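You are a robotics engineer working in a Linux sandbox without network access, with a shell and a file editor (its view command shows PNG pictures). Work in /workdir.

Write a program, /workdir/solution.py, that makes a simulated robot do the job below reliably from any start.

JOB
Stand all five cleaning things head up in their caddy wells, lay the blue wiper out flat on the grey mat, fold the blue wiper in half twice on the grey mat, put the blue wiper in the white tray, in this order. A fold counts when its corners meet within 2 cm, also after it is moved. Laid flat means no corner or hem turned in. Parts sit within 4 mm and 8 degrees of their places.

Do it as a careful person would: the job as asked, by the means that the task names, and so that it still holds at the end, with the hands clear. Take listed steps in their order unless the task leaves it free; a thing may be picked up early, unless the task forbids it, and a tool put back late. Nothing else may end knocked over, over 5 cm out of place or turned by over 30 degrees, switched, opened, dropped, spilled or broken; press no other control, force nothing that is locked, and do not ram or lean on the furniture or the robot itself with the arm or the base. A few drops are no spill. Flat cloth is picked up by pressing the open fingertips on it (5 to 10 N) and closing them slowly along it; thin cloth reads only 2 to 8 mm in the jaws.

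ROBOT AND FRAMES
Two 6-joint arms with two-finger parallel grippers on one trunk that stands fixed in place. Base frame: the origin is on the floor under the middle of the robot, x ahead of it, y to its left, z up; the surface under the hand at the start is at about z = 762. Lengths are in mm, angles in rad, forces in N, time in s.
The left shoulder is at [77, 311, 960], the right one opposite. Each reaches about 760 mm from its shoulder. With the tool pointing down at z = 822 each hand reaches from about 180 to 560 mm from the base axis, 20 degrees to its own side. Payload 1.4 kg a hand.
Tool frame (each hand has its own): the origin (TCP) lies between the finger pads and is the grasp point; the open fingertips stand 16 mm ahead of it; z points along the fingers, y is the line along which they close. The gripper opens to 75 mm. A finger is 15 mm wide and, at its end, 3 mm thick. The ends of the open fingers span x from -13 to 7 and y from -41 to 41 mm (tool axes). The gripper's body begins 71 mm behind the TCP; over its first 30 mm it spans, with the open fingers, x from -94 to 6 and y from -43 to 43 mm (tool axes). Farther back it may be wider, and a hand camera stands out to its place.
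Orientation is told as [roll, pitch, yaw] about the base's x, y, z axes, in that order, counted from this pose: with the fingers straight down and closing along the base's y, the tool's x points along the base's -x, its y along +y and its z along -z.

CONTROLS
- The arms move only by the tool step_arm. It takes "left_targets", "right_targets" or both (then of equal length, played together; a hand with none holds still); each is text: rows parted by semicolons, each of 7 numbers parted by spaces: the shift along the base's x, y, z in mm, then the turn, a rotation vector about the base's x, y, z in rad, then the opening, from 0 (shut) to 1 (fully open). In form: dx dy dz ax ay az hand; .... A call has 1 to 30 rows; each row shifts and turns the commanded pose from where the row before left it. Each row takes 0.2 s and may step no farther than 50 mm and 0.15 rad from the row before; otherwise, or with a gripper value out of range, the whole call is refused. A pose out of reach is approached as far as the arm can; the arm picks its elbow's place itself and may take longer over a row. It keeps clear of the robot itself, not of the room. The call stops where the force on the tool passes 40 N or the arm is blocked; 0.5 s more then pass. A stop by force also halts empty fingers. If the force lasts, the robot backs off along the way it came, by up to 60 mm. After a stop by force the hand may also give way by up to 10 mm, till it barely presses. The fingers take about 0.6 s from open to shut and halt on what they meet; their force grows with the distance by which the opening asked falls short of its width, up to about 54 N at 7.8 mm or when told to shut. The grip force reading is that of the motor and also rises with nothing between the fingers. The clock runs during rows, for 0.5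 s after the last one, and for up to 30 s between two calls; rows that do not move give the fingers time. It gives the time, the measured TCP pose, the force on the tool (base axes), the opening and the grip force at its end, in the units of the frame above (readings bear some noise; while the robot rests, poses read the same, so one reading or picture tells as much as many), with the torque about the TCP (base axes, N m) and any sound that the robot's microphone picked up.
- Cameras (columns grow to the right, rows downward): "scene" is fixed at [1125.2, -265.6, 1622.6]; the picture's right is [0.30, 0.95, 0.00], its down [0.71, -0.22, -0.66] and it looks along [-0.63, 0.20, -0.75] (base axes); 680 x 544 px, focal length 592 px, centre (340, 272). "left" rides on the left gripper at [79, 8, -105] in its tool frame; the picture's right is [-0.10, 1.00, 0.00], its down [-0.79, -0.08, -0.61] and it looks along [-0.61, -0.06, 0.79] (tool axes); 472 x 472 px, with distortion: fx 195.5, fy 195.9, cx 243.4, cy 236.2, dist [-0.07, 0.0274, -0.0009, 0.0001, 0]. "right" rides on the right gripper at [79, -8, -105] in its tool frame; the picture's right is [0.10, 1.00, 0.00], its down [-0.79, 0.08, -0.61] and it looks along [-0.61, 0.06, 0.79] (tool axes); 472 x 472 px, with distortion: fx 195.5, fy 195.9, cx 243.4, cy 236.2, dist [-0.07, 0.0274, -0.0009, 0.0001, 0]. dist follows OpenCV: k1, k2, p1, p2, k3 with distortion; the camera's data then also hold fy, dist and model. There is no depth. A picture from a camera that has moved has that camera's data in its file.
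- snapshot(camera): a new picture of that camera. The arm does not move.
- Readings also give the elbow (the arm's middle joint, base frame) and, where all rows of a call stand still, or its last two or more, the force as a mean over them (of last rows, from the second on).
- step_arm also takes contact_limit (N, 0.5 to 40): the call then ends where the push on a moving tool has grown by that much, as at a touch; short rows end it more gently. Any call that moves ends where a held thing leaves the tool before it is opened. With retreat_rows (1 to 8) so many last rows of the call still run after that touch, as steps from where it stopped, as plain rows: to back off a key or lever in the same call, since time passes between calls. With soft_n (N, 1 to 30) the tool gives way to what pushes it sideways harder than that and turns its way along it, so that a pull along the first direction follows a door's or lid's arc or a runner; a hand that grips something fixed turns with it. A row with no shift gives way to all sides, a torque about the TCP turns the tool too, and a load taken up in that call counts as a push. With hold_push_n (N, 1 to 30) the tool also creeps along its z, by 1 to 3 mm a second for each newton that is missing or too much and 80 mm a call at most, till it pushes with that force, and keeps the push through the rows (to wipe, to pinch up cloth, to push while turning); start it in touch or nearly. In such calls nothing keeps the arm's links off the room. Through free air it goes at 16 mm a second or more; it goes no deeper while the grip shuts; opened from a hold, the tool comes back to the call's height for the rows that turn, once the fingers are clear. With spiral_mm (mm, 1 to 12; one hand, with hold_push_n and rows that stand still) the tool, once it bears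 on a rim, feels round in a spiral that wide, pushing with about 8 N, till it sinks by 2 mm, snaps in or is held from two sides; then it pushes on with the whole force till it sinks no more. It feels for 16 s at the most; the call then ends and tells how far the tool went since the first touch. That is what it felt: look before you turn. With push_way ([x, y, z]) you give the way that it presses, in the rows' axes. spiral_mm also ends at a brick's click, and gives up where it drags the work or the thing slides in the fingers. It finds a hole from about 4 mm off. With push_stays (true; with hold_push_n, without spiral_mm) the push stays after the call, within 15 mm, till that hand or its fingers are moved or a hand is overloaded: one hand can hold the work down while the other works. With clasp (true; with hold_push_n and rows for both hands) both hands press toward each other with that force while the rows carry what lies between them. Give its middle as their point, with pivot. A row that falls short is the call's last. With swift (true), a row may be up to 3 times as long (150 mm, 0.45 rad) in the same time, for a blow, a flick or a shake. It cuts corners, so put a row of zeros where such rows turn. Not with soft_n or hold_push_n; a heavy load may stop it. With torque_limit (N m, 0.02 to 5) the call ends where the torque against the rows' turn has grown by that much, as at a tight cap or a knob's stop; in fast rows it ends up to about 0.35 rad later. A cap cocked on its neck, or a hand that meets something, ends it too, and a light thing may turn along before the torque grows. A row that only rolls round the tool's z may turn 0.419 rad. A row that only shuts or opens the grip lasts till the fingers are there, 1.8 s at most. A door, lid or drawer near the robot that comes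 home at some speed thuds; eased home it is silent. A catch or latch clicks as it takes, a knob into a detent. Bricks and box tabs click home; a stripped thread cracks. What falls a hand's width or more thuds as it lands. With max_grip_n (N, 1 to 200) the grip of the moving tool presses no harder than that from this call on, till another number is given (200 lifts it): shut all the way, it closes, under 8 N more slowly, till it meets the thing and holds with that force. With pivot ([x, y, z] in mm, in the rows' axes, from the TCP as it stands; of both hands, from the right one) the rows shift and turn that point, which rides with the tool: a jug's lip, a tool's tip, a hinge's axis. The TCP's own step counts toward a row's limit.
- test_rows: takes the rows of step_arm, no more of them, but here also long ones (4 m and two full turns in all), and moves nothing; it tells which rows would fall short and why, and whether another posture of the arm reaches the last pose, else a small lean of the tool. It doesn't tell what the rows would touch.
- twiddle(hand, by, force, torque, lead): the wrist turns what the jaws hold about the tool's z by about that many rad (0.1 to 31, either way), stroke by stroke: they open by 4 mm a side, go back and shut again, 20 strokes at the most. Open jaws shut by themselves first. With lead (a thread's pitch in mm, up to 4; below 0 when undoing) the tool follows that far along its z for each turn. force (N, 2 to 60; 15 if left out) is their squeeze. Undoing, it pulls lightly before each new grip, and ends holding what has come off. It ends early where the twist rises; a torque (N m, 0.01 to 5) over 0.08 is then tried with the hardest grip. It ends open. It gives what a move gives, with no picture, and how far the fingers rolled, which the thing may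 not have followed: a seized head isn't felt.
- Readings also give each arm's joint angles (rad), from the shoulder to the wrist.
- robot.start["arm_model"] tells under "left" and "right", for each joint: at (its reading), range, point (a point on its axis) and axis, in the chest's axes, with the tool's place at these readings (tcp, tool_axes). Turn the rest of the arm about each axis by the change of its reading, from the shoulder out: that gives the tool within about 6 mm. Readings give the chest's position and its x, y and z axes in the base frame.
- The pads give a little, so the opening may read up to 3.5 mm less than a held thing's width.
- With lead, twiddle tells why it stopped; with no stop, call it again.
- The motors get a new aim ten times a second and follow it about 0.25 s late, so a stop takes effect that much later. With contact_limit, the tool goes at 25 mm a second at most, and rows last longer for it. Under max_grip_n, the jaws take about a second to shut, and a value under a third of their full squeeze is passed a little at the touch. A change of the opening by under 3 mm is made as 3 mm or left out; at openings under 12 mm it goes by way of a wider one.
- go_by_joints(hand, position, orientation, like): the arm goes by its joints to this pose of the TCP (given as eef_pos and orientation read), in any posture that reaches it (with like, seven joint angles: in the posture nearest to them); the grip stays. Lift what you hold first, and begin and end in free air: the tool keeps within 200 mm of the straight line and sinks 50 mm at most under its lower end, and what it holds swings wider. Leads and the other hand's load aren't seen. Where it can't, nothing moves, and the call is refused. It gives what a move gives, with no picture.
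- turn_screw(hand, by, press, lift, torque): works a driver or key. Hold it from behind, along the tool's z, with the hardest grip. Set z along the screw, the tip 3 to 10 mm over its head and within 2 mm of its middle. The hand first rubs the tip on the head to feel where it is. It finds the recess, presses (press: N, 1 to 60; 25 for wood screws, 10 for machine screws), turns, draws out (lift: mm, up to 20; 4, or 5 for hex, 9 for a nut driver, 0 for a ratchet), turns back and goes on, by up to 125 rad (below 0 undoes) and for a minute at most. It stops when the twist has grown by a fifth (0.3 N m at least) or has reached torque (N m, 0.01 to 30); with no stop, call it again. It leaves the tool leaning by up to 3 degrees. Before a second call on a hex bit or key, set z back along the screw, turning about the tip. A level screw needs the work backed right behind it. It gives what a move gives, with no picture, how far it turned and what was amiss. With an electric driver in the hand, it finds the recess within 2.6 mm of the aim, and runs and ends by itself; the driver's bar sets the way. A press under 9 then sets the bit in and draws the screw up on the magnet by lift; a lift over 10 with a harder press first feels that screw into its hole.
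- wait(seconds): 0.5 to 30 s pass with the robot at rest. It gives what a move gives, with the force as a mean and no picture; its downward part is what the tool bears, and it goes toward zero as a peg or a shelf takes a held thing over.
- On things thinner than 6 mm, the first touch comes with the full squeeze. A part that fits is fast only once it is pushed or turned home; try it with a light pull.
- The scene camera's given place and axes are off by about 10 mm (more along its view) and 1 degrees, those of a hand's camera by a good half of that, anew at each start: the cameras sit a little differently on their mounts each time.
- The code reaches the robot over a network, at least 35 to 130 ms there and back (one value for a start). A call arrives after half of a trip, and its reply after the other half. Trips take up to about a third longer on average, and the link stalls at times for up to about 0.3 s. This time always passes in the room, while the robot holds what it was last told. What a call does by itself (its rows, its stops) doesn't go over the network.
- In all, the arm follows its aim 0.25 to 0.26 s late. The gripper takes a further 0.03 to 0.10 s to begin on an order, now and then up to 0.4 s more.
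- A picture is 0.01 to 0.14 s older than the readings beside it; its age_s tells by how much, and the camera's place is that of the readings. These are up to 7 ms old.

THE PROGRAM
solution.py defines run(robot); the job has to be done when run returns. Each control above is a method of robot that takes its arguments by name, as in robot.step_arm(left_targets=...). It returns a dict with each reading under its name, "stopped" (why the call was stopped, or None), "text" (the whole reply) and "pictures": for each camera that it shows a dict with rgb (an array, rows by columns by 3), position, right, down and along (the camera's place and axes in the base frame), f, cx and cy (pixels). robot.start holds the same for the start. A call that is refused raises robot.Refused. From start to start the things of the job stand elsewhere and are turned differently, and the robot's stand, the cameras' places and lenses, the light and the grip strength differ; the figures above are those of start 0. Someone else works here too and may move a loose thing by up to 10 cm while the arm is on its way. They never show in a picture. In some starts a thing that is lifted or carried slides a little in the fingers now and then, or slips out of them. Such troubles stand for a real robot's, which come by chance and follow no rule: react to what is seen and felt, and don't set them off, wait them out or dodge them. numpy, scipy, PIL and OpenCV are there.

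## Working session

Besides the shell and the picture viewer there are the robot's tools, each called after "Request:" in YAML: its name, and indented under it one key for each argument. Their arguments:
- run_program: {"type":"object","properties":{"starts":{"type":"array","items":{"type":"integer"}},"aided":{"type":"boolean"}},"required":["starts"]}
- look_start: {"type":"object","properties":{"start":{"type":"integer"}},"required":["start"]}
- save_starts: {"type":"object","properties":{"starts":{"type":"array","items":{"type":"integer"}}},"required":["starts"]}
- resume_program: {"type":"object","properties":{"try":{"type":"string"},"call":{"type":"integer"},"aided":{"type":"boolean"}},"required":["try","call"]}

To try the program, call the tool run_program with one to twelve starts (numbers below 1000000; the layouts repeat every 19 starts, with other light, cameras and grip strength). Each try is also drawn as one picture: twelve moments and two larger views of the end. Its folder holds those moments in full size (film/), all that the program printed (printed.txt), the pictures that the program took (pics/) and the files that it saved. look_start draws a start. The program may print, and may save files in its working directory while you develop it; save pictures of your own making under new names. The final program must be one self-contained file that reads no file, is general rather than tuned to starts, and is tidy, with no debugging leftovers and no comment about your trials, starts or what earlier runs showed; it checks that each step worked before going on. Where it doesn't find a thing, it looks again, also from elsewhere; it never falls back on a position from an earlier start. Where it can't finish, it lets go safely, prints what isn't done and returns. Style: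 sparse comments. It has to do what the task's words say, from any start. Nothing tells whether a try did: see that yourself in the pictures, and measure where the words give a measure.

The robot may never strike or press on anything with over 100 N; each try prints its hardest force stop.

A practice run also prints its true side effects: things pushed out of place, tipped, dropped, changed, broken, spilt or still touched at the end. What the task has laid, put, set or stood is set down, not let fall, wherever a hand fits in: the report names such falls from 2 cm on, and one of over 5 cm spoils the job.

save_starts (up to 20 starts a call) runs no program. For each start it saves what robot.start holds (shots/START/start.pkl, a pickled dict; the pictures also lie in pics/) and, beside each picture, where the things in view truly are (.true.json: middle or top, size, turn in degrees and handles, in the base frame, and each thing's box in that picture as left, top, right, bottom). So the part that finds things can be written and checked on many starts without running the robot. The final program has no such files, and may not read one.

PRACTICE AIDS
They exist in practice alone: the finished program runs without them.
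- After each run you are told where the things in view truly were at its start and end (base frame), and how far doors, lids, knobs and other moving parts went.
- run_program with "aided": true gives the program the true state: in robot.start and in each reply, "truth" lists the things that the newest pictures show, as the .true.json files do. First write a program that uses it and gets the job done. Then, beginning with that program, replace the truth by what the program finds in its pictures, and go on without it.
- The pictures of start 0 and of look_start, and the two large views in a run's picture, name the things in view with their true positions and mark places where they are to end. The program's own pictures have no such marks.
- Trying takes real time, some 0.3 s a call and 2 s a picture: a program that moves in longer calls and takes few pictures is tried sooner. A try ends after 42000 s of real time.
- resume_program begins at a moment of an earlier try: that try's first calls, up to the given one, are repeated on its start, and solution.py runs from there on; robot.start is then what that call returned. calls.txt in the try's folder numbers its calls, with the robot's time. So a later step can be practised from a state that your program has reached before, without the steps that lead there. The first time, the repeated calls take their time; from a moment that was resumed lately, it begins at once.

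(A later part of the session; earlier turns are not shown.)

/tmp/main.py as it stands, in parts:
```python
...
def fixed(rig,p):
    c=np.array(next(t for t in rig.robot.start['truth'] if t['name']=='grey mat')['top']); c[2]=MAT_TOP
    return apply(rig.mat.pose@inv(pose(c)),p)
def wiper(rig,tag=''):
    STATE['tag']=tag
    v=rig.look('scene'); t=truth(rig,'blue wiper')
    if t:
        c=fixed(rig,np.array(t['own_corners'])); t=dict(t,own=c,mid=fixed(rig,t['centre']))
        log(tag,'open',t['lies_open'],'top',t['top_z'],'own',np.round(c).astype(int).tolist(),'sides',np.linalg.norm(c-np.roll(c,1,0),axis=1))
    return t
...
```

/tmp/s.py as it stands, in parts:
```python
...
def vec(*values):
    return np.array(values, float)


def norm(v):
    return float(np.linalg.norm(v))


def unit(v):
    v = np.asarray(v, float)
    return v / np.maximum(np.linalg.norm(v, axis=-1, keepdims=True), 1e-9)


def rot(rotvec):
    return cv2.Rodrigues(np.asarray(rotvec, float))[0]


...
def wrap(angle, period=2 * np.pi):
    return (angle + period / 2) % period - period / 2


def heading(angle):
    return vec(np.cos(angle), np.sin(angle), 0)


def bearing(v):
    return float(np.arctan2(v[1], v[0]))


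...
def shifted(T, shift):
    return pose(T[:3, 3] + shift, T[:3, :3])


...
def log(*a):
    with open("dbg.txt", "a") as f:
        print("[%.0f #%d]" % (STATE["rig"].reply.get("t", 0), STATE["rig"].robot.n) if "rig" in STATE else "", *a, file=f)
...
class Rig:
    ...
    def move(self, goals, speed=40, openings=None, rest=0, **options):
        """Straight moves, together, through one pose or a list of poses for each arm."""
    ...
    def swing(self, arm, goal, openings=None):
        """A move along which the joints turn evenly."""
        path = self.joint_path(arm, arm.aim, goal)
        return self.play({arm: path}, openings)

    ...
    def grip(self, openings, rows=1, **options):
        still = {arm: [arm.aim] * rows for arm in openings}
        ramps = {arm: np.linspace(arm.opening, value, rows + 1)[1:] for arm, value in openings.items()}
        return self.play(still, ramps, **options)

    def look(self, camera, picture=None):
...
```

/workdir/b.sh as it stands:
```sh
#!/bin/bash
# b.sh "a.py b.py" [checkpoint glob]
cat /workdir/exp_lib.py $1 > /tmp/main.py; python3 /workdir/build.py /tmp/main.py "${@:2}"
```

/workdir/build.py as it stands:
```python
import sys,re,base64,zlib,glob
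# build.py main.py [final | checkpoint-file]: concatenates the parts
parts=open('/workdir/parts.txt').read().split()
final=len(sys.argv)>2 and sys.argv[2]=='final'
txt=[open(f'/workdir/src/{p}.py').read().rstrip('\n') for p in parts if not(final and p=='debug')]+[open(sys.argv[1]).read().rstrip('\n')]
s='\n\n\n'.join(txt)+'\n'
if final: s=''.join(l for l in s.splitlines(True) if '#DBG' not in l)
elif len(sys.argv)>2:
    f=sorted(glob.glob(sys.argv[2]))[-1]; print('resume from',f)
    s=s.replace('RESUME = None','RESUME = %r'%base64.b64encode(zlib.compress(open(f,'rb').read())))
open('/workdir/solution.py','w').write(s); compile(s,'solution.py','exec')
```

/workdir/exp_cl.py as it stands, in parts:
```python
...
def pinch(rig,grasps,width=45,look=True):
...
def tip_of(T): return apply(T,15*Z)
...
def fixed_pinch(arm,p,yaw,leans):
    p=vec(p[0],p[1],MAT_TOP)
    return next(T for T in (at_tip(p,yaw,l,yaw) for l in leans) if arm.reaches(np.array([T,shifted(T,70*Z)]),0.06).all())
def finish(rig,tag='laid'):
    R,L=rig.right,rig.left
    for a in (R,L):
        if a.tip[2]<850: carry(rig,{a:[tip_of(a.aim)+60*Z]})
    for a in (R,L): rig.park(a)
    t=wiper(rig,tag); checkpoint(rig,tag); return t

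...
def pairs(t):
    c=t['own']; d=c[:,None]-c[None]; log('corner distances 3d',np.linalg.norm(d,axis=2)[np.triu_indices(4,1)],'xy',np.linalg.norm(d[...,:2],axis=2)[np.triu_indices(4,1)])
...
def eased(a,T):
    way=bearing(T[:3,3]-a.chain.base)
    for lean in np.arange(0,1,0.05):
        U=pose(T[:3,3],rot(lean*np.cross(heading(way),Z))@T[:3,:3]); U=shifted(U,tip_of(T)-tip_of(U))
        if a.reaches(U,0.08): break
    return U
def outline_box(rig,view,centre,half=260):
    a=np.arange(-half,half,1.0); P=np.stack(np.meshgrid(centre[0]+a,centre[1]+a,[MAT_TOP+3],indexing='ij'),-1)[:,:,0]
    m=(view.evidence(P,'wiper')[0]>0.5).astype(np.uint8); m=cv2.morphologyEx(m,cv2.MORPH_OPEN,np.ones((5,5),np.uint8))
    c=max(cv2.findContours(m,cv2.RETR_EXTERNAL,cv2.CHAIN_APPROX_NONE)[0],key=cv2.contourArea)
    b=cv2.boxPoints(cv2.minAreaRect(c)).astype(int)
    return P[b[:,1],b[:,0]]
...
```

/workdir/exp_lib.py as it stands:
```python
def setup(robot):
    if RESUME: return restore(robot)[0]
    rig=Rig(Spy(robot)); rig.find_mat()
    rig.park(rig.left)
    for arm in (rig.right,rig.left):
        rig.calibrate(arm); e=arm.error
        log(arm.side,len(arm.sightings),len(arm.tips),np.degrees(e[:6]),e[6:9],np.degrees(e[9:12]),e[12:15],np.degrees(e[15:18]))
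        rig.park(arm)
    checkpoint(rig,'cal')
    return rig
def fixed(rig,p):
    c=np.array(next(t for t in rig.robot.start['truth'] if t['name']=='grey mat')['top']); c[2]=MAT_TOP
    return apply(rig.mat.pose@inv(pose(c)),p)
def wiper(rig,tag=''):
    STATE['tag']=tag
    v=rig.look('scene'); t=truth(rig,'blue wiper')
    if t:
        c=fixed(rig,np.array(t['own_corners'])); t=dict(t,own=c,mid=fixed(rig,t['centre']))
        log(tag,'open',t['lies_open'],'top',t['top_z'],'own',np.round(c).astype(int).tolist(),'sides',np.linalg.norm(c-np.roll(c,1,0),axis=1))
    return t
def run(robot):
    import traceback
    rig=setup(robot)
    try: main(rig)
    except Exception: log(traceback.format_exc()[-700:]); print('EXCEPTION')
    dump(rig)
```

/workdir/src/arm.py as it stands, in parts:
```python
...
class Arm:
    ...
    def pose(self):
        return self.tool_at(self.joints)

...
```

```bash
cd /workdir; cat dev.py sh.py mont.py an14.py; cat exp_c3.py exp_f3.py exp_g3.py exp_t2.py exp_t3.py exp_p1.py exp_h.py; python3 -c "
import json;d=json.load(open('shots/0/pics/000_scene.true.json'));print(d.keys());[print(t) for t in d['things']]" 2>&1 | cut -c1-900 | head -40; ls shots/0 shots/0/pics
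```

```text
import pickle,sys,glob,os,json
for f in open('/workdir/parts.txt').read().split(): exec(open(f'/workdir/src/{f}.py').read())
np.set_printoptions(precision=2,suppress=True,linewidth=170)
def save(name,im): cv2.imwrite('/workdir/v/'+name+'.png',np.ascontiguousarray(im[...,::-1]) if im.ndim==3 else im)
def grid(ims,nc):
    H=max(i.shape[0] for i in ims);W=max(i.shape[1] for i in ims); nr=(len(ims)+nc-1)//nc
    M=np.zeros((nr*H,nc*W,3),np.uint8)
    for k,im in enumerate(ims):
        if im.ndim==2: im=np.dstack([im]*3)
        M[k//nc*H:k//nc*H+im.shape[0],k%nc*W:k%nc*W+im.shape[1]]=im
    return M
def dots(im,px,col,s=1,r=1):
    for p in np.asarray(px).reshape(-1,2):
        if np.abs(p).max()<5000: cv2.circle(im,(int(round((p[0]+.5)*s-.5)),int(round((p[1]+.5)*s-.5))),r,col,-1)
def up(im,s): return cv2.resize(im,None,fx=s,fy=s,interpolation=cv2.INTER_CUBIC)
def truth_pose(t):
    n=t['name']; c=np.array(t['centre']); L=t['size'][2]; yaw=np.radians(t['yaw'])
    R=rot(yaw*Z)
    if t['tilt']>45: R=R@rot(np.pi/2*X)
    return pose(c-R[:,2]*L/2,R)
def tdict(tr): return {t['name'].replace('cleaning gel','gel'):t for t in tr}
def outline_im(v,bodies,s=3,reach=2,box=None,others=()):
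    im=up(np.clip(v.image,0,255).astype(np.uint8),s); allp=[]
    for b in bodies:
        p=b.shape.outline(apply(inv(b.pose),v.eye))[0]; w=apply(b.pose,p); w=w[~hidden(w,v.eye,[x for x in (*bodies,*others) if x.shape.length>3])]
        px=v.project(w); px=px[v.shows(px)]; allp.append(px); dots(im,px,(255,0,0),s)
        m=match_outline(v,b,reach,[x for x in (*bodies,*others) if x.shape.length>3])
        if m is not None: dots(im,m[1],(0,255,0),s)
    if box=='auto':
        a=np.concatenate(allp)
        if len(a): lo=np.maximum(a.min(0)-12,0).astype(int); hi=(a.max(0)+12).astype(int); im=im[lo[1]*s:hi[1]*s,lo[0]*s:hi[0]*s]
    return im
def load_run(d):
    D=pickle.load(open(d+'/log.pkl','rb'))
    files={}
    for f in sorted(glob.glob(d+'/pics/*.png')):
        b=os.path.basename(f)
        if not b.startswith('000'): files.setdefault(b[4:-4],[]).append(f)
    cnt={}
    for e in D['log']:
        cnt[e['cam']]=cnt.get(e['cam'],0)+1
    idx={c:len(files[c])-cnt[c] for c in cnt}
    for e in D['log']:
        e['file']=files[e['cam']][idx[e['cam']]]; idx[e['cam']]+=1
    return D
def view_of(e):
    v=View({**e['lens'],'rgb':cv2.imread(e['file'])[...,::-1]},e['gain']); v.pose=e['pose']; v.name=e['cam']; return v
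def lines(im,px,col,s=1,closed=False,w=1):
    cv2.polylines(im,[np.round(((np.asarray(px)+.5)*s-.5)*16).astype(np.int32)],closed,col,w,cv2.LINE_AA,4)
def text(im,t,p=(3,14),col=(255,255,0),sc=0.45):
    cv2.putText(im,str(t),(int(p[0]),int(p[1])),cv2.FONT_HERSHEY_SIMPLEX,sc,col,1,cv2.LINE_AA)
def fixed_of(D,p):
    c=np.array(next(t for t in D['start']['truth'] if t['name']=='grey mat')['top']); c[2]=MAT_TOP
    return apply(D['mat']@inv(pose(c)),p)
def top_view(v,centre,half=240,cell=1.0,z=763):
    a=np.arange(half,-half,-cell); P=np.zeros((len(a),len(a),3)); P[...,0]=centre[0]+a[:,None]; P[...,1]=centre[1]+a[None,:]; P[...,2]=z
    return np.clip(v.sample(v.project(P)),0,255).astype(np.uint8), (lambda p:(np.array(centre[:2])+half-np.asarray(p)[...,:2])[...,::-1]/cell)
def cloth_sheet(d,tags=None,top=True,cell=1.3,cams=('scene',)):
    D=load_run(d); ims=[]
    for e in D['log']:
        if e['cam'] not in cams or not e['tag'] or (tags and not any(e['tag'].startswith(t) for t in tags)): continue
        v=view_of(e); t=tdict(e['truth'] or []).get('blue wiper')
        if top: im,f=top_view(v,D['mat'][:3,3],cell=cell)
        else: im=np.clip(v.image,0,255).astype(np.uint8); f=v.project
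        im=np.ascontiguousarray(im)
        if t:
            c=fixed_of(D,np.array(t['own_corners']))
            for k,p in enumerate(c):
                q=f(v.on_level(v.project(p),763)) if top else f(p); dots(im,q,(255,0,0),r=2); text(im,k,q+3,(255,60,60))
        text(im,f"{d[5:]} #{e['n']} {e['tag']} "+(str(t['lies_open']) if t else '')); ims.append(im)
    return ims
exec(open('dev.py').read())
# sh.py run tags(comma) [ncols] [scale]: crops round the wiper
D=load_run('runs/'+sys.argv[1]); tags=sys.argv[2].split(','); s=float(sys.argv[4]) if len(sys.argv)>4 else 2; ims=[]
for e in D['log']:
    if not e['tag'] or not any(e['tag'].startswith(t) for t in tags): continue
    v=view_of(e); t=tdict(e['truth'] or []).get('blue wiper'); im=np.clip(v.image*1.15,0,255).astype(np.uint8)
    if e['cam']=='scene':
        im=up(im,s); m=v.project(D['mat'][:3,3]).astype(int)
        if t: px=v.project(fixed_of(D,np.array(t['own_corners']))); m=px.mean(0).astype(int); dots(im,px,(255,0,0),s,2)
        m=np.clip(m,(130,110),(550,434)); im=np.ascontiguousarray(im[int((m[1]-110)*s):int((m[1]+110)*s),int((m[0]-130)*s):int((m[0]+130)*s)])
    else:
        im=np.ascontiguousarray(up(im,s)[int(110*s):int(330*s),int(110*s):int(370*s)])
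    text(im,f"#{e['n']} {e['cam']} {e['tag']} "+(str(t['lies_open']) if t else '')); ims.append(im)
save('a',grid(ims,int(sys.argv[3]) if len(sys.argv)>3 else 4))
import sys,numpy as np,cv2
# mont.py out.png ncols scale files...
out,nc,sc=sys.argv[1],int(sys.argv[2]),float(sys.argv[3])
ims=[]
for f in sys.argv[4:]:
    im=cv2.imread(f); im=cv2.resize(im,None,fx=sc,fy=sc,interpolation=cv2.INTER_CUBIC if sc>1 else cv2.INTER_AREA)
    cv2.putText(im,f.split('/')[-1][:-4],(4,14),0,0.5,(0,255,255),1); ims.append(im)
H=max(i.shape[0] for i in ims);W=max(i.shape[1] for i in ims)
nr=(len(ims)+nc-1)//nc
M=np.zeros((nr*H,nc*W,3),np.uint8)
for k,im in enumerate(ims): M[k//nc*H:k//nc*H+im.shape[0],k%nc*W:k%nc*W+im.shape[1]]=im
cv2.imwrite(out,M)
exec(open('dev.py').read())
ims=[]
for s in range(19):
    S=pickle.load(open(f'shots/{s}/start.pkl','rb')); tr=tdict(json.load(open(f'shots/{s}/pics/000_scene.true.json')))
    v=View(S['pictures']['scene']); m=np.array(tr['grey mat']['top'])
    sc,pl=find_square(v,'white',MAT_HALF,MAT_TOP); mat=Body(MAT,pose((m[0],m[1],MAT_TOP))); v.pose=shifted(v.pose,(m-pl[:3,3])*vec(1,1,0)); v.spread=spread_of(10,0.7); align([v],[mat],(14,8,4,2,2))
    im,f=top_view(v,(480,-130),half=400,cell=2.6); im=np.ascontiguousarray(im)
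    for x in (200,250,300): lines(im,f(np.array([[x,260],[x,230]])),(255,255,0))
    dots(im,f(v.on_level(v.project(np.array(tr['blue wiper']['own_corners'])),763)),(255,0,0),r=2)
    text(im,f"{s} {m[:2].astype(int)}"); ims.append(im)
save('a',grid(ims,5))
def main(rig):
    R,L=rig.right,rig.left; m=rig.mat.pose[:3,3]
    t=wiper(rig,'begin'); own=t['own']
    g,ends=hem_grasps(rig,own[1],own[2],t['mid'],inside=9)
    if not pinch(rig,g): return
    c=vec(400,m[1],1090); sep=norm(R.tip-L.tip)
    carry(rig,{a:[tip_of(a.aim)+120*Z,c+Y*a.sign*sep/2] for a in (R,L)},ends,30)
    w=stretch(rig,c,sep+10); wiper(rig,'hang'); checkpoint(rig,'hang',w=w)
    lay(rig,w,1,m[0]+130)
def main(rig):
    R,L=rig.right,rig.left; m=rig.mat.pose[:3,3]
    t=wiper(rig,'begin'); own=t['own']
    pr,pl=(own[0]+own[1])/2,(own[2]+own[3])/2; u=unit((pl-pr)*vec(1,1,0))
    g={R:fixed_pinch(R,pr+u*12,bearing(u),(0.0,0.1,0.2,0.3,)),L:fixed_pinch(L,pl-u*12,bearing(-u),(0.0,0.1,0.2,0.3,))}
    g={R:fixed_pinch(R,pr+u*12,bearing(u),(0.3,)),L:fixed_pinch(L,pl-u*12,bearing(-u),(0.3,))}
    if not pinch(rig,g): return
    up=lambda d:{a:shifted(g[a],d) for a in g}
    rig.move(up(Z*90),20); wiper(rig,'hang')
    def go(*pts,speed=15):
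        paths={}
        for a in g:
            out=[]
            for x,z in pts:
                T=shifted(g[a],vec(x,0,z)); way=bearing(T[:3,3]-a.chain.base)
                for lean in np.arange(0,1,0.05):
                    U=pose(T[:3,3],rot(lean*np.cross(heading(way),Z))@T[:3,:3]); U=shifted(U,tip_of(T)-tip_of(U))
                    if a.reaches(U,0.08): break
                out.append(U)
            paths[a]=out; log(a.side,lean)
        rig.move(paths,speed)
    go((0,160)); wiper(rig,'hang')
    go((60,160)); wiper(rig,'hang'); checkpoint(rig,'hang')
    go((60,145),(30,135),(-30,70)); wiper(rig,'hang'); go((-70,25),(-110,6)); wiper(rig,'down')
    STATE['tag']='down'; rig.look('right')
    rig.play({a:between(a.aim,shifted(a.aim,Y*a.sign*40+5*Z),6) for a in (R,L)},{a:np.linspace(0.1,0.3,6) for a in (R,L)})
    finish(rig)
def main(rig):
    R,L=rig.right,rig.left; m=rig.mat.pose[:3,3]
    t=wiper(rig,'begin'); own=t['own']
    u=unit((own[3]-own[0])*vec(1,1,0)); n=np.cross(u,Z)
    p=own[3]-n*62; a=L; out=u; length=norm(own[3]-own[0])
    spots={a:(p,out)}
    g=edge_pinch(rig,spots,width=44,outside=7,tilt=0.04,share=1,rows=8,force=10); edge=spots[a][0]
    checkpoint(rig,'held',edge=edge,out=out,T=g[a],length=length)
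    T=g[a]; fin=25
    def at(d,z,turn):
        U=pose((0,0,0),rot(turn*np.cross(-out,Z))@T[:3,:3]); return eased(a,shifted(U,edge-out*d+z*Z-tip_of(U)))
    span=length-fin
    rig.move({a:[at(45,45,0),at(80,80,0)]},15); wiper(rig,'hang'); rig.look(a.side)
    rig.move({a:[at(span/2+20,100,0)]},15); wiper(rig,'hang'); rig.look(a.side)
    rig.move({a:[at(span-50,65,-0.1)]},15); wiper(rig,'hang')
    rig.move({a:[at(span-20,35,-0.2),at(span,14,-0.2)]},15); wiper(rig,'down'); rig.look(a.side); checkpoint(rig,'down')
    rig.grip({a:0.15},2); rig.look(a.side)
    rig.move({a:[at(span+40,16,-0.2)]},8); rig.look(a.side)
    pairs(finish(rig))
def main(rig):
    R,L=rig.right,rig.left; m=rig.mat.pose[:3,3]
    t=wiper(rig,'begin'); b=outline_box(rig,rig.look('scene'),m); mid=b.mean(0)
    sides=(b+np.roll(b,1,0))/2; p=sides[sides[:,1].argmin()]; out=unit(p-mid); a=R; length=2*norm(p-mid); p=p+np.cross(Z,out)*18; log(b,length)
    spots={a:(p,out)}
    g=edge_pinch(rig,spots,width=50,outside=6,tilt=0.07,share=1.4,rows=8,force=10); T=g[a]
    tray=fixed(rig,vec(600,-375,764)); way=X
    def at(p,body,tilt):
        U=pose((0,0,0),rot(tilt*np.cross(body,Z))@rot(wrap(bearing(body)-bearing(-out))*Z)@T[:3,:3]); return eased(a,shifted(U,p-tip_of(U)))
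    p0=tip_of(T)
    rig.move({a:[at(p0+60*Z-out*20,-out,0)]},15); wiper(rig,'hang'); rig.look(a.side)
    rig.move({a:[at(p0+170*Z-out*80,-out,0)]},15); pairs(wiper(rig,'hang')); rig.look(a.side); checkpoint(rig,'hang',T=T,out=out)
    end=tray-way*(length/2-15)
    rig.swing(a,at(end+way*110+170*Z,way,0.6)); pairs(wiper(rig,'hang')); rig.look(a.side)
    rig.move({a:[at(end+way*95+115*Z,way,0.6)]},15); wiper(rig,'hang')
    rig.move({a:[at(end+way*45+55*Z,way,0.6)]},15); wiper(rig,'hang')
    rig.move({a:[at(end+way*15+22*Z,way,0.6),at(end+8*Z,way,0.6)]},15); pairs(wiper(rig,'down')); rig.look(a.side)
    rig.grip({a:0.2},2); rig.look(a.side)
    rig.move({a:[at(end-way*15+20*Z,way,0.6),at(end-way*25+40*Z,way,0.6)]},8); rig.look(a.side)
    pairs(finish(rig))
def main(rig):
    R,L=rig.right,rig.left; m=rig.mat.pose[:3,3]
    t=wiper(rig,'begin'); b=outline_box(rig,rig.look('scene'),m); mid=b.mean(0)
    sides=(b+np.roll(b,1,0))/2; p=sides[sides[:,1].argmin()]; out=unit(p-mid); a=R; length=2*norm(p-mid); p=p+np.cross(Z,out)*15
    spots={a:(p,out)}
    g=edge_pinch(rig,spots,width=36,outside=4,tilt=0.12,share=1.5,rows=6,force=10); T=g[a]
    tray=fixed(rig,vec(600,-375,764)); way=X
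    def at(p,body,tilt):
        U=pose((0,0,0),rot(tilt*np.cross(body,Z))@rot(wrap(bearing(body)-bearing(-out))*Z)@T[:3,:3]); return eased(a,shifted(U,p-tip_of(U)))
    p0=tip_of(T)
    rig.move({a:[at(p0+60*Z-out*20,-out,0)]},15); pairs(wiper(rig,'hang')); rig.look(a.side)
    rig.move({a:[at(p0+170*Z-out*80,-out,0)]},15); pairs(wiper(rig,'hang')); rig.look(a.side); checkpoint(rig,'hang',T=T,out=out)
    end=tray-way*(length/2-15)
    rig.swing(a,at(end+way*110+170*Z,way,0.3))
    rig.move({a:[at(end+way*95+115*Z,way,0.3),at(end+way*45+55*Z,way,0.1)]},15)
    rig.move({a:[at(end+way*15+22*Z,way,-0.1),at(end+6*Z,way,-0.1)]},15); pairs(wiper(rig,'down')); rig.look(a.side)
    rig.grip({a:0.25},2); rig.look(a.side)
    rig.move({a:[at(end-way*20+8*Z,way,-0.1),at(end-way*25+40*Z,way,0)]},8); rig.look(a.side)
    t=finish(rig); pairs(t); STATE['tag']='pinch'
    pat(rig,R,end+way*8,-way); t=finish(rig); pairs(t); STATE['tag']='pinch'
    k=t['own'].mean(0); k[2]=764
    pat(rig,R,k+vec(8,6,0),-way); pairs(finish(rig))
def pat(rig,a,p,out,force=10,width=0):
    yaw=bearing(out); r=bearing(p-a.chain.base); yaw=r+wrap(yaw+np.pi/2-r,np.pi)
    T=eased(a,at_tip(vec(p[0],p[1],MAT_TOP+3),yaw))
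    rig.swing(a,eased(a,shifted(T,60*Z-out*25)),{a:width/75}); rig.look(a.side)
    rig.move({a:[shifted(T,25*Z-out*18),shifted(T,10*Z-out*5)]},10); press(rig,{a:T},force); rig.look(a.side); rig.wait(2)
    rig.move({a:shifted(T,40*Z)},10); rig.look(a.side)
def main(rig):
    R,L=rig.right,rig.left; m=rig.mat.pose[:3,3]
    t=wiper(rig,'begin'); own=t['own']; STATE['tag']='pinch'
    k=own[2:].mean(0)
    pat(rig,R,k+vec(-6,3,0),-Y); pairs(finish(rig)); STATE['tag']='pinch'
    pat(rig,R,k+vec(-60,3,0),-Y); pairs(finish(rig)); STATE['tag']='pinch'
    pat(rig,R,k+vec(-25,20,0),-Y,15); pairs(finish(rig))
def tr(rig,goals):
    k={}
    n=max(steps_for(a.aim,g,20) for a,g in goals.items())
    for a,g in goals.items():
        tw=twist_between(a.command,a.chain.forward(a.joints_for(g)))/n
        k[a.side+'_targets']=';'.join([' '.join('%.4f'%v for v in (*tw,a.opening))]*n)
    r=rig.robot.test_rows(**k); log('test',n,r['text'][:420].replace('\n',' | '))
def run(robot):
    rig=setup(robot); R,L=rig.right,rig.left
    m=rig.mat.pose[:3,3]
    STATE['tag']='bg'; rig.look('scene')
    p=vec(430,-120,800)
    rig.swing(R,tool_pose(p+100*Z,0.45))
    tr(rig,{R:tool_pose((150,-120,830),0.45)})
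    tr(rig,{R:tool_pose((430,-120,700),0.45)})
    tr(rig,{R:tool_pose((400,-10,900),0.45),L:tool_pose((400,10,900),-0.45)})
    rig.swing(L,tool_pose((430,130,860),-1.57,0.9,-1.57))
    for op in (1.0,0.0):
        for yaw in np.array([-1.5,-0.75,0,0.78,1.57,2.35])*(1 if op else 1):
            g=tool_pose(p,yaw)
            if not R.reaches(g): log('no',yaw); continue
            rig.swing(R,g,{R:op}); rig.wait(0.5)
            STATE['tag']='h'; rig.look('scene'); rig.look('left')
    rig.look('right')
    dump(rig)
dict_keys(['time_s', 'things'])
{'name': 'cleaning caddy', 'centre': [390.0, 441.0, 778.0], 'size': [212.0, 58.0, 36.0], 'yaw': -166.0, 'tilt': 0, 'foot_top_z': [760.0, 796.0], 'box': [504, 183, 601, 264]}
{'name': 'alcohol dispenser', 'centre': [415.0, 206.0, 806.0], 'size': [44.0, 44.0, 92.0], 'yaw': 11.0, 'tilt': 0, 'foot_top_z': [760.0, 852.0], 'box': [442, 220, 469, 267]}
{'name': 'swab tube', 'centre': [405.0, 326.0, 803.0], 'size': [31.0, 31.0, 86.0], 'yaw': 45.0, 'tilt': 0, 'foot_top_z': [760.0, 846.0], 'box': [496, 209, 520, 249]}
{'name': 'flux pen', 'centre': [266.0, 281.0, 767.0], 'size': [15.0, 15.0, 120.0], 'yaw': 1.0, 'tilt': 90, 'foot_top_z': [759.0, 776.0], 'box': [430, 195, 481, 212]}
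{'name': 'board brush', 'centre': [335.0, 279.0, 776.0], 'size': [20.0, 12.0, 129.0], 'yaw': 3.0, 'tilt': 90, 'foot_top_z': [770.0, 782.0], 'box': [439, 210, 498, 233]}
{'name': 'cleaning gel bottle', 'centre': [536.0, 252.0, 804.0], 'size': [22.0, 22.0, 88.0], 'yaw': 68.0, 'tilt': 0, 'foot_top_z': [760.0, 848.0], 'box': [496, 267, 514, 303]}
{'name': 'blue wiper', 'centre': [356.0, -339.0, 783.0], 'corners': [[260.0, -319.0, 793.0], [380.0, -414.0, 766.0], [443.0, -372.0, 790.0], [383.0, -223.0, 763.0]], 'top_z': 828.0, 'own_corners': [[290.0, -286.0, 769.0], [348.0, -405.0, 761.0], [368.0, -409.0, 761.0], [383.0, -223.0, 763.0]], 'lies_open': 0.27, 'box': [137, 251, 240, 333]}
{'name': 'grey mat', 'top': [455.0, -50.0, 762.0], 'size': [396.0, 386.0], 'yaw': -90.0}
{'name': 'wiper tray', 'top': [600.0, -375.0, 764.0], 'size': [210.0, 210.0], 'yaw': -90.0}
{'name': 'white tray', 'centre': [600.0, -375.0, 772.0], 'size': [220.0, 220.0, 25.0], 'yaw': -90.0, 'tilt': 0, 'foot_top_z': [760.0, 785.0], 'box': [98, 340, 253, 497]}
shots/0:
pics
start.pkl

shots/0/pics:
000_left.json
000_left.png
000_left.true.json
000_right.json
000_right.png
000_right.true.json
000_scene.json
000_scene.png
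000_scene.true.json
```

```bash
cd /workdir; sed -i "s/tdict(json.load(open(f'shots\/{s}\/pics\/000_scene.true.json')))/tdict(json.load(open(f'shots\/{s}\/pics\/000_scene.true.json'))['things'])/" an14.py; rm -f v/a.png; time python3 an14.py
```

```text
real	0m8.363s
user	0m7.951s
sys	0m0.378s
```

View /workdir/v/a.png

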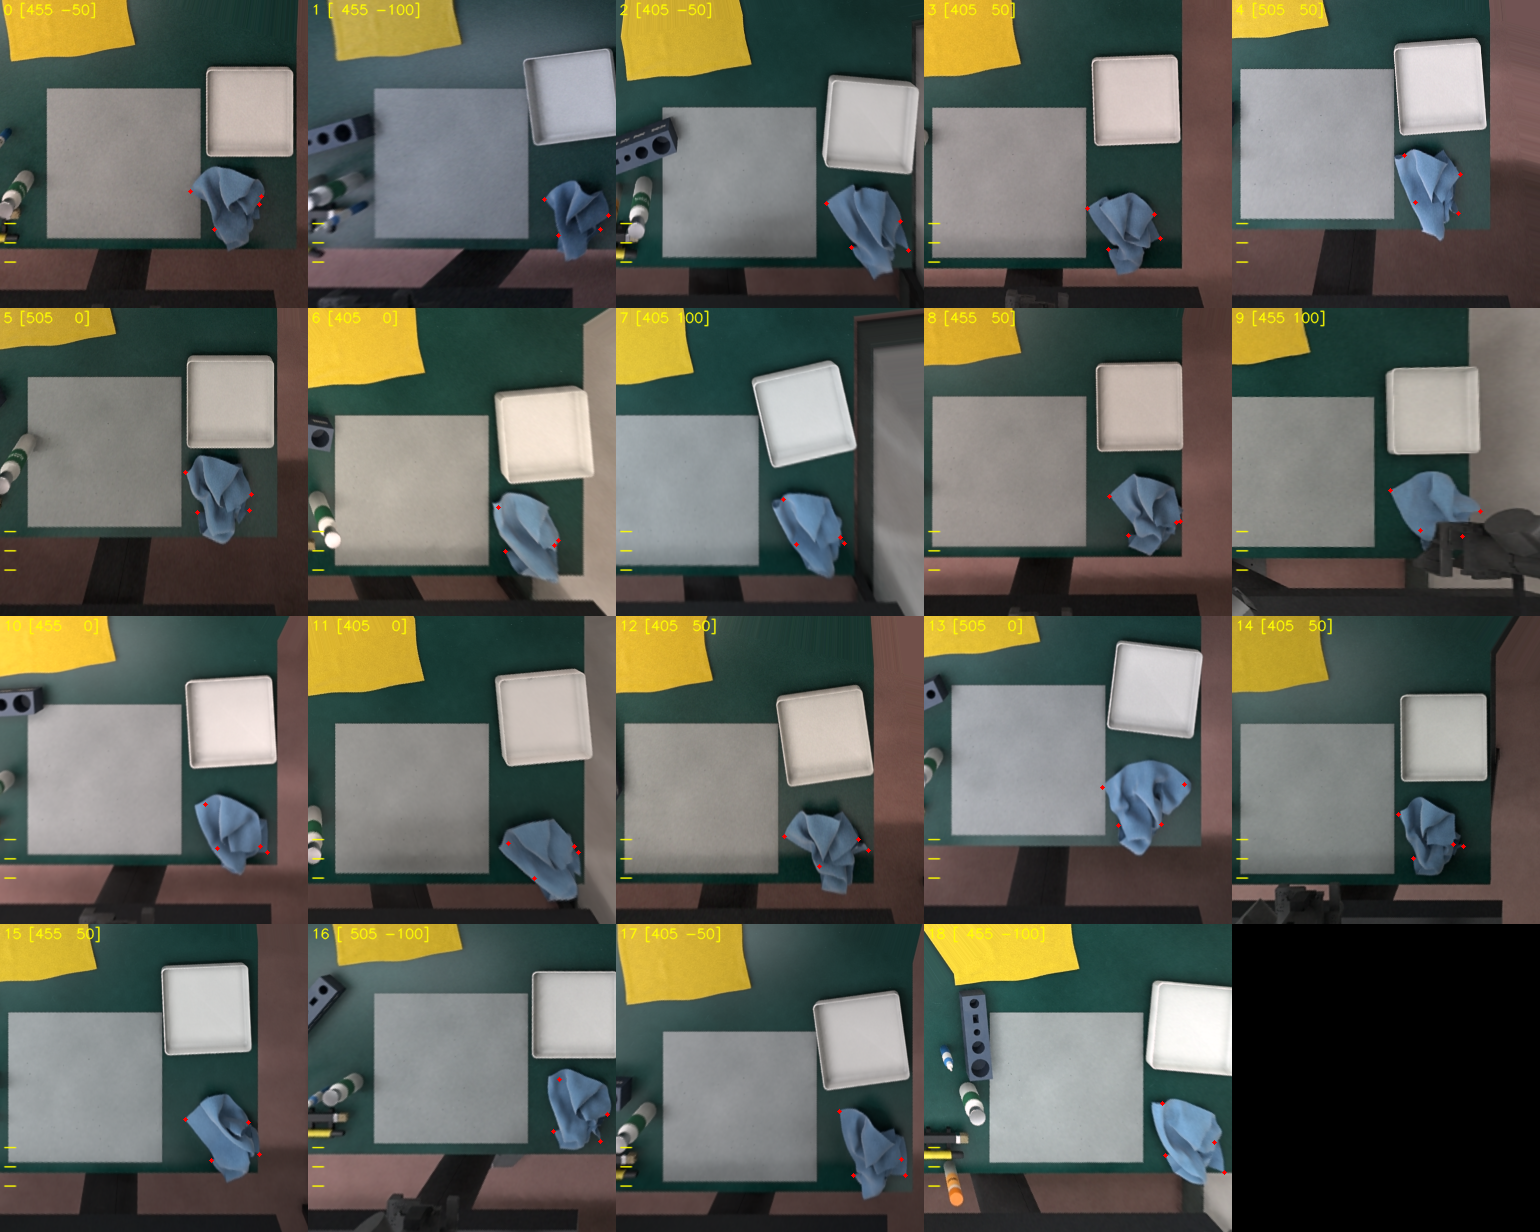

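View /workdir/start0/pics/000_scene.png

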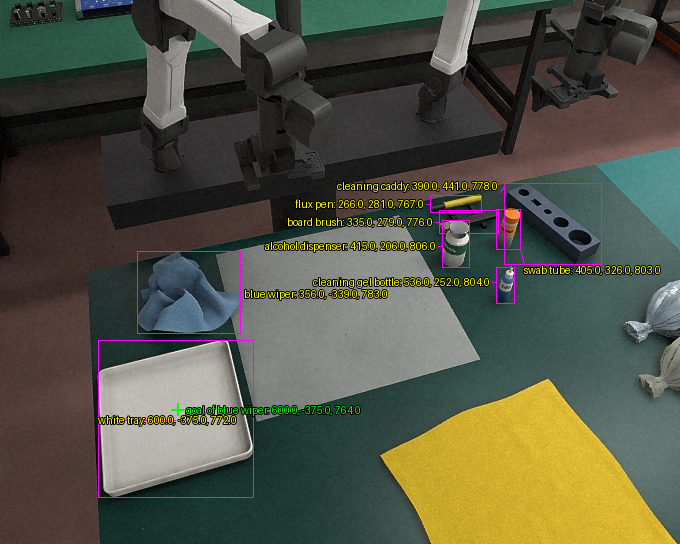

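```bash
cd /workdir
cat > exp_t4.py <<'E'
WHICH,DEPTH,WIDTH,TURN=0,30,75,0
def main(rig):
    R,L=rig.right,rig.left; m=rig.mat.pose[:3,3]; a=R
    t=wiper(rig,'begin'); pairs(t); b=outline_box(rig,rig.look('scene'),m); mid=b.mean(0); log(b)
    k=np.linalg.norm(b-t['own'].mean(0),axis=1).argmin(); corner=b[(k+WHICH)%4]; out=unit(corner-mid); half=norm(corner-mid)
    p=corner-out*DEPTH; r=bearing(p-a.chain.base); yaw=r+wrap(bearing(out)-r,np.pi)
    T=fixed_pinch(a,p,yaw,(0,0.1,0.2,0.3))
    pinch(rig,{a:T},WIDTH)
    tray=fixed(rig,vec(600,-375,764)); way=heading(bearing(out)+TURN)
    def at(p,w): 
        U=pose((0,0,0),rot(wrap(bearing(w)-bearing(out))*Z)@T[:3,:3]); return eased(a,shifted(U,p-tip_of(U)))
    p0=tip_of(T)
    rig.move({a:[at(p0+70*Z-out*25,out)]},15); pairs(wiper(rig,'hang')); rig.look(a.side)
    rig.move({a:[at(p0+215*Z-out*110,out)]},15); pairs(wiper(rig,'hang')); rig.look(a.side)
    end=tray+way*(half-DEPTH)
    rig.swing(a,at(end-way*170+215*Z,way)); pairs(wiper(rig,'hang'))
    rig.move({a:[at(end-way*160+170*Z,way),at(end-way*90+100*Z,way)]},15); wiper(rig,'hang')
    rig.move({a:[at(end-way*30+35*Z,way),at(end+6*Z,way)]},15); pairs(wiper(rig,'down')); rig.look(a.side)
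    rig.grip({a:0.8},4); rig.look(a.side)
    rig.move({a:[at(end+50*Z,way)]},10); rig.look(a.side)
    t=finish(rig); pairs(t)
E
./b.sh "exp_cl.py exp_t4.py" 'runs/030_start0/cp_0292*laid.pkl'; ls runs/030_start0/cp*
```

```text
resume from runs/030_start0/cp_0292_laid.pkl
runs/030_start0/cp_0266_laid.pkl
runs/030_start0/cp_0279_laid.pkl
runs/030_start0/cp_0292_laid.pkl
```

Request:
resume_program:
  try: "030_start0"
  call: 292
  aided: true

```text
start 0: the program ran to its end; ended at 447 s after 31 calls; force stops 0; side effects: none; picture: runs/034_start0/film.png
truly, at the start (base frame, mm): cleaning caddy middle [390.0, 441.0, 778.0], turned -166.0 degrees; alcohol dispenser middle [415.0, 206.0, 806.0], turned 11.0 degrees; swab tube middle [405.0, 326.0, 803.0], turned 45.0 degrees; flux pen middle [266.0, 281.0, 767.0], turned 1.0 degrees; board brush middle [335.0, 279.0, 776.0], turned 3.0 degrees; cleaning gel bottle middle [536.0, 252.0, 804.0], turned 68.0 degrees; blue wiper middle [356.0, -339.0, 783.0], its own corners [[290.0, -286.0, 769.0], [348.0, -405.0, 761.0], [368.0, -409.0, 761.0], [383.0, -223.0, 763.0]], 27% lying open; grey mat top [455.0, -50.0, 762.0], turned -90.0 degrees; wiper tray top [600.0, -375.0, 764.0], turned -90.0 degrees; white tray middle [600.0, -375.0, 772.0], turned -90.0 degrees
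truly, at the end (base frame, mm): cleaning caddy middle [390.0, 441.0, 778.0], turned -166.0 degrees; alcohol dispenser middle [415.0, 206.0, 806.0], turned 11.0 degrees; swab tube middle [405.0, 326.0, 803.0], turned 45.0 degrees; flux pen middle [266.0, 281.0, 767.0], turned 1.0 degrees; board brush middle [335.0, 279.0, 776.0], turned 3.0 degrees; cleaning gel bottle middle [536.0, 252.0, 804.0], turned 68.0 degrees; blue wiper middle [584.0, -390.0, 773.0], its own corners [[649.0, -452.0, 771.0], [648.0, -452.0, 772.0], [647.0, -466.0, 779.0], [641.0, -456.0, 784.0]], 23% lying open; grey mat top [455.0, -50.0, 762.0], turned -90.0 degrees; wiper tray top [600.0, -375.0, 764.0], turned -90.0 degrees; white tray middle [600.0, -375.0, 772.0], turned -90.0 degrees
```

```bash
cd /workdir; cut -c1-230 runs/034_start0/dbg.txt | grep -v " own "; rm -f v/a.png; python3 sh.py 034_start0 begin,pinch,hang,down,laid 5 1.2
```

```text
[410 #293] corner distances 3d [11.7 17.4 16.4 18.6 13.5 11.4] xy [10.6  3.6  8.5 14.2 10.  11. ]
[410 #294] [[ 451.4 -210.   764.2]
 [ 288.4 -177.   764.2]
 [ 318.4  -29.   764.2]
 [ 481.4  -62.   764.2]]
[416 #298] pressed right [-2.4 -1.9  0.1] [-1.8  0.2  6.4]
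[426 #301] lift right [ 433.1 -187.1  784.1] [-0.3 -0.2  0.7] GAP 3.0 53.8
[427 #304] corner distances 3d [ 2.2 18.3 14.2 16.1 12.4  9.4] xy [1.  6.7 2.2 5.8 3.2 8.9]
[431 #307] corner distances 3d [ 3.  18.1 16.2 15.4 13.2  8.6] xy [0.  6.3 2.2 6.3 2.2 8.5]
[433 #310] corner distances 3d [ 3.2 17.8 16.1 14.9 13.   8.8] xy [1.  5.4 5.8 5.1 5.  8.5]
[439 #314] corner distances 3d [ 2.2 17.9 14.6 15.8 12.4  8.3] xy [1.  5.7 6.7 5.  5.8 7.3]
[447 #323] corner distances 3d [ 1.4 16.2 15.8 15.7 14.5 12.7] xy [ 1.  14.1  8.9 14.   8.1 11.7]
```

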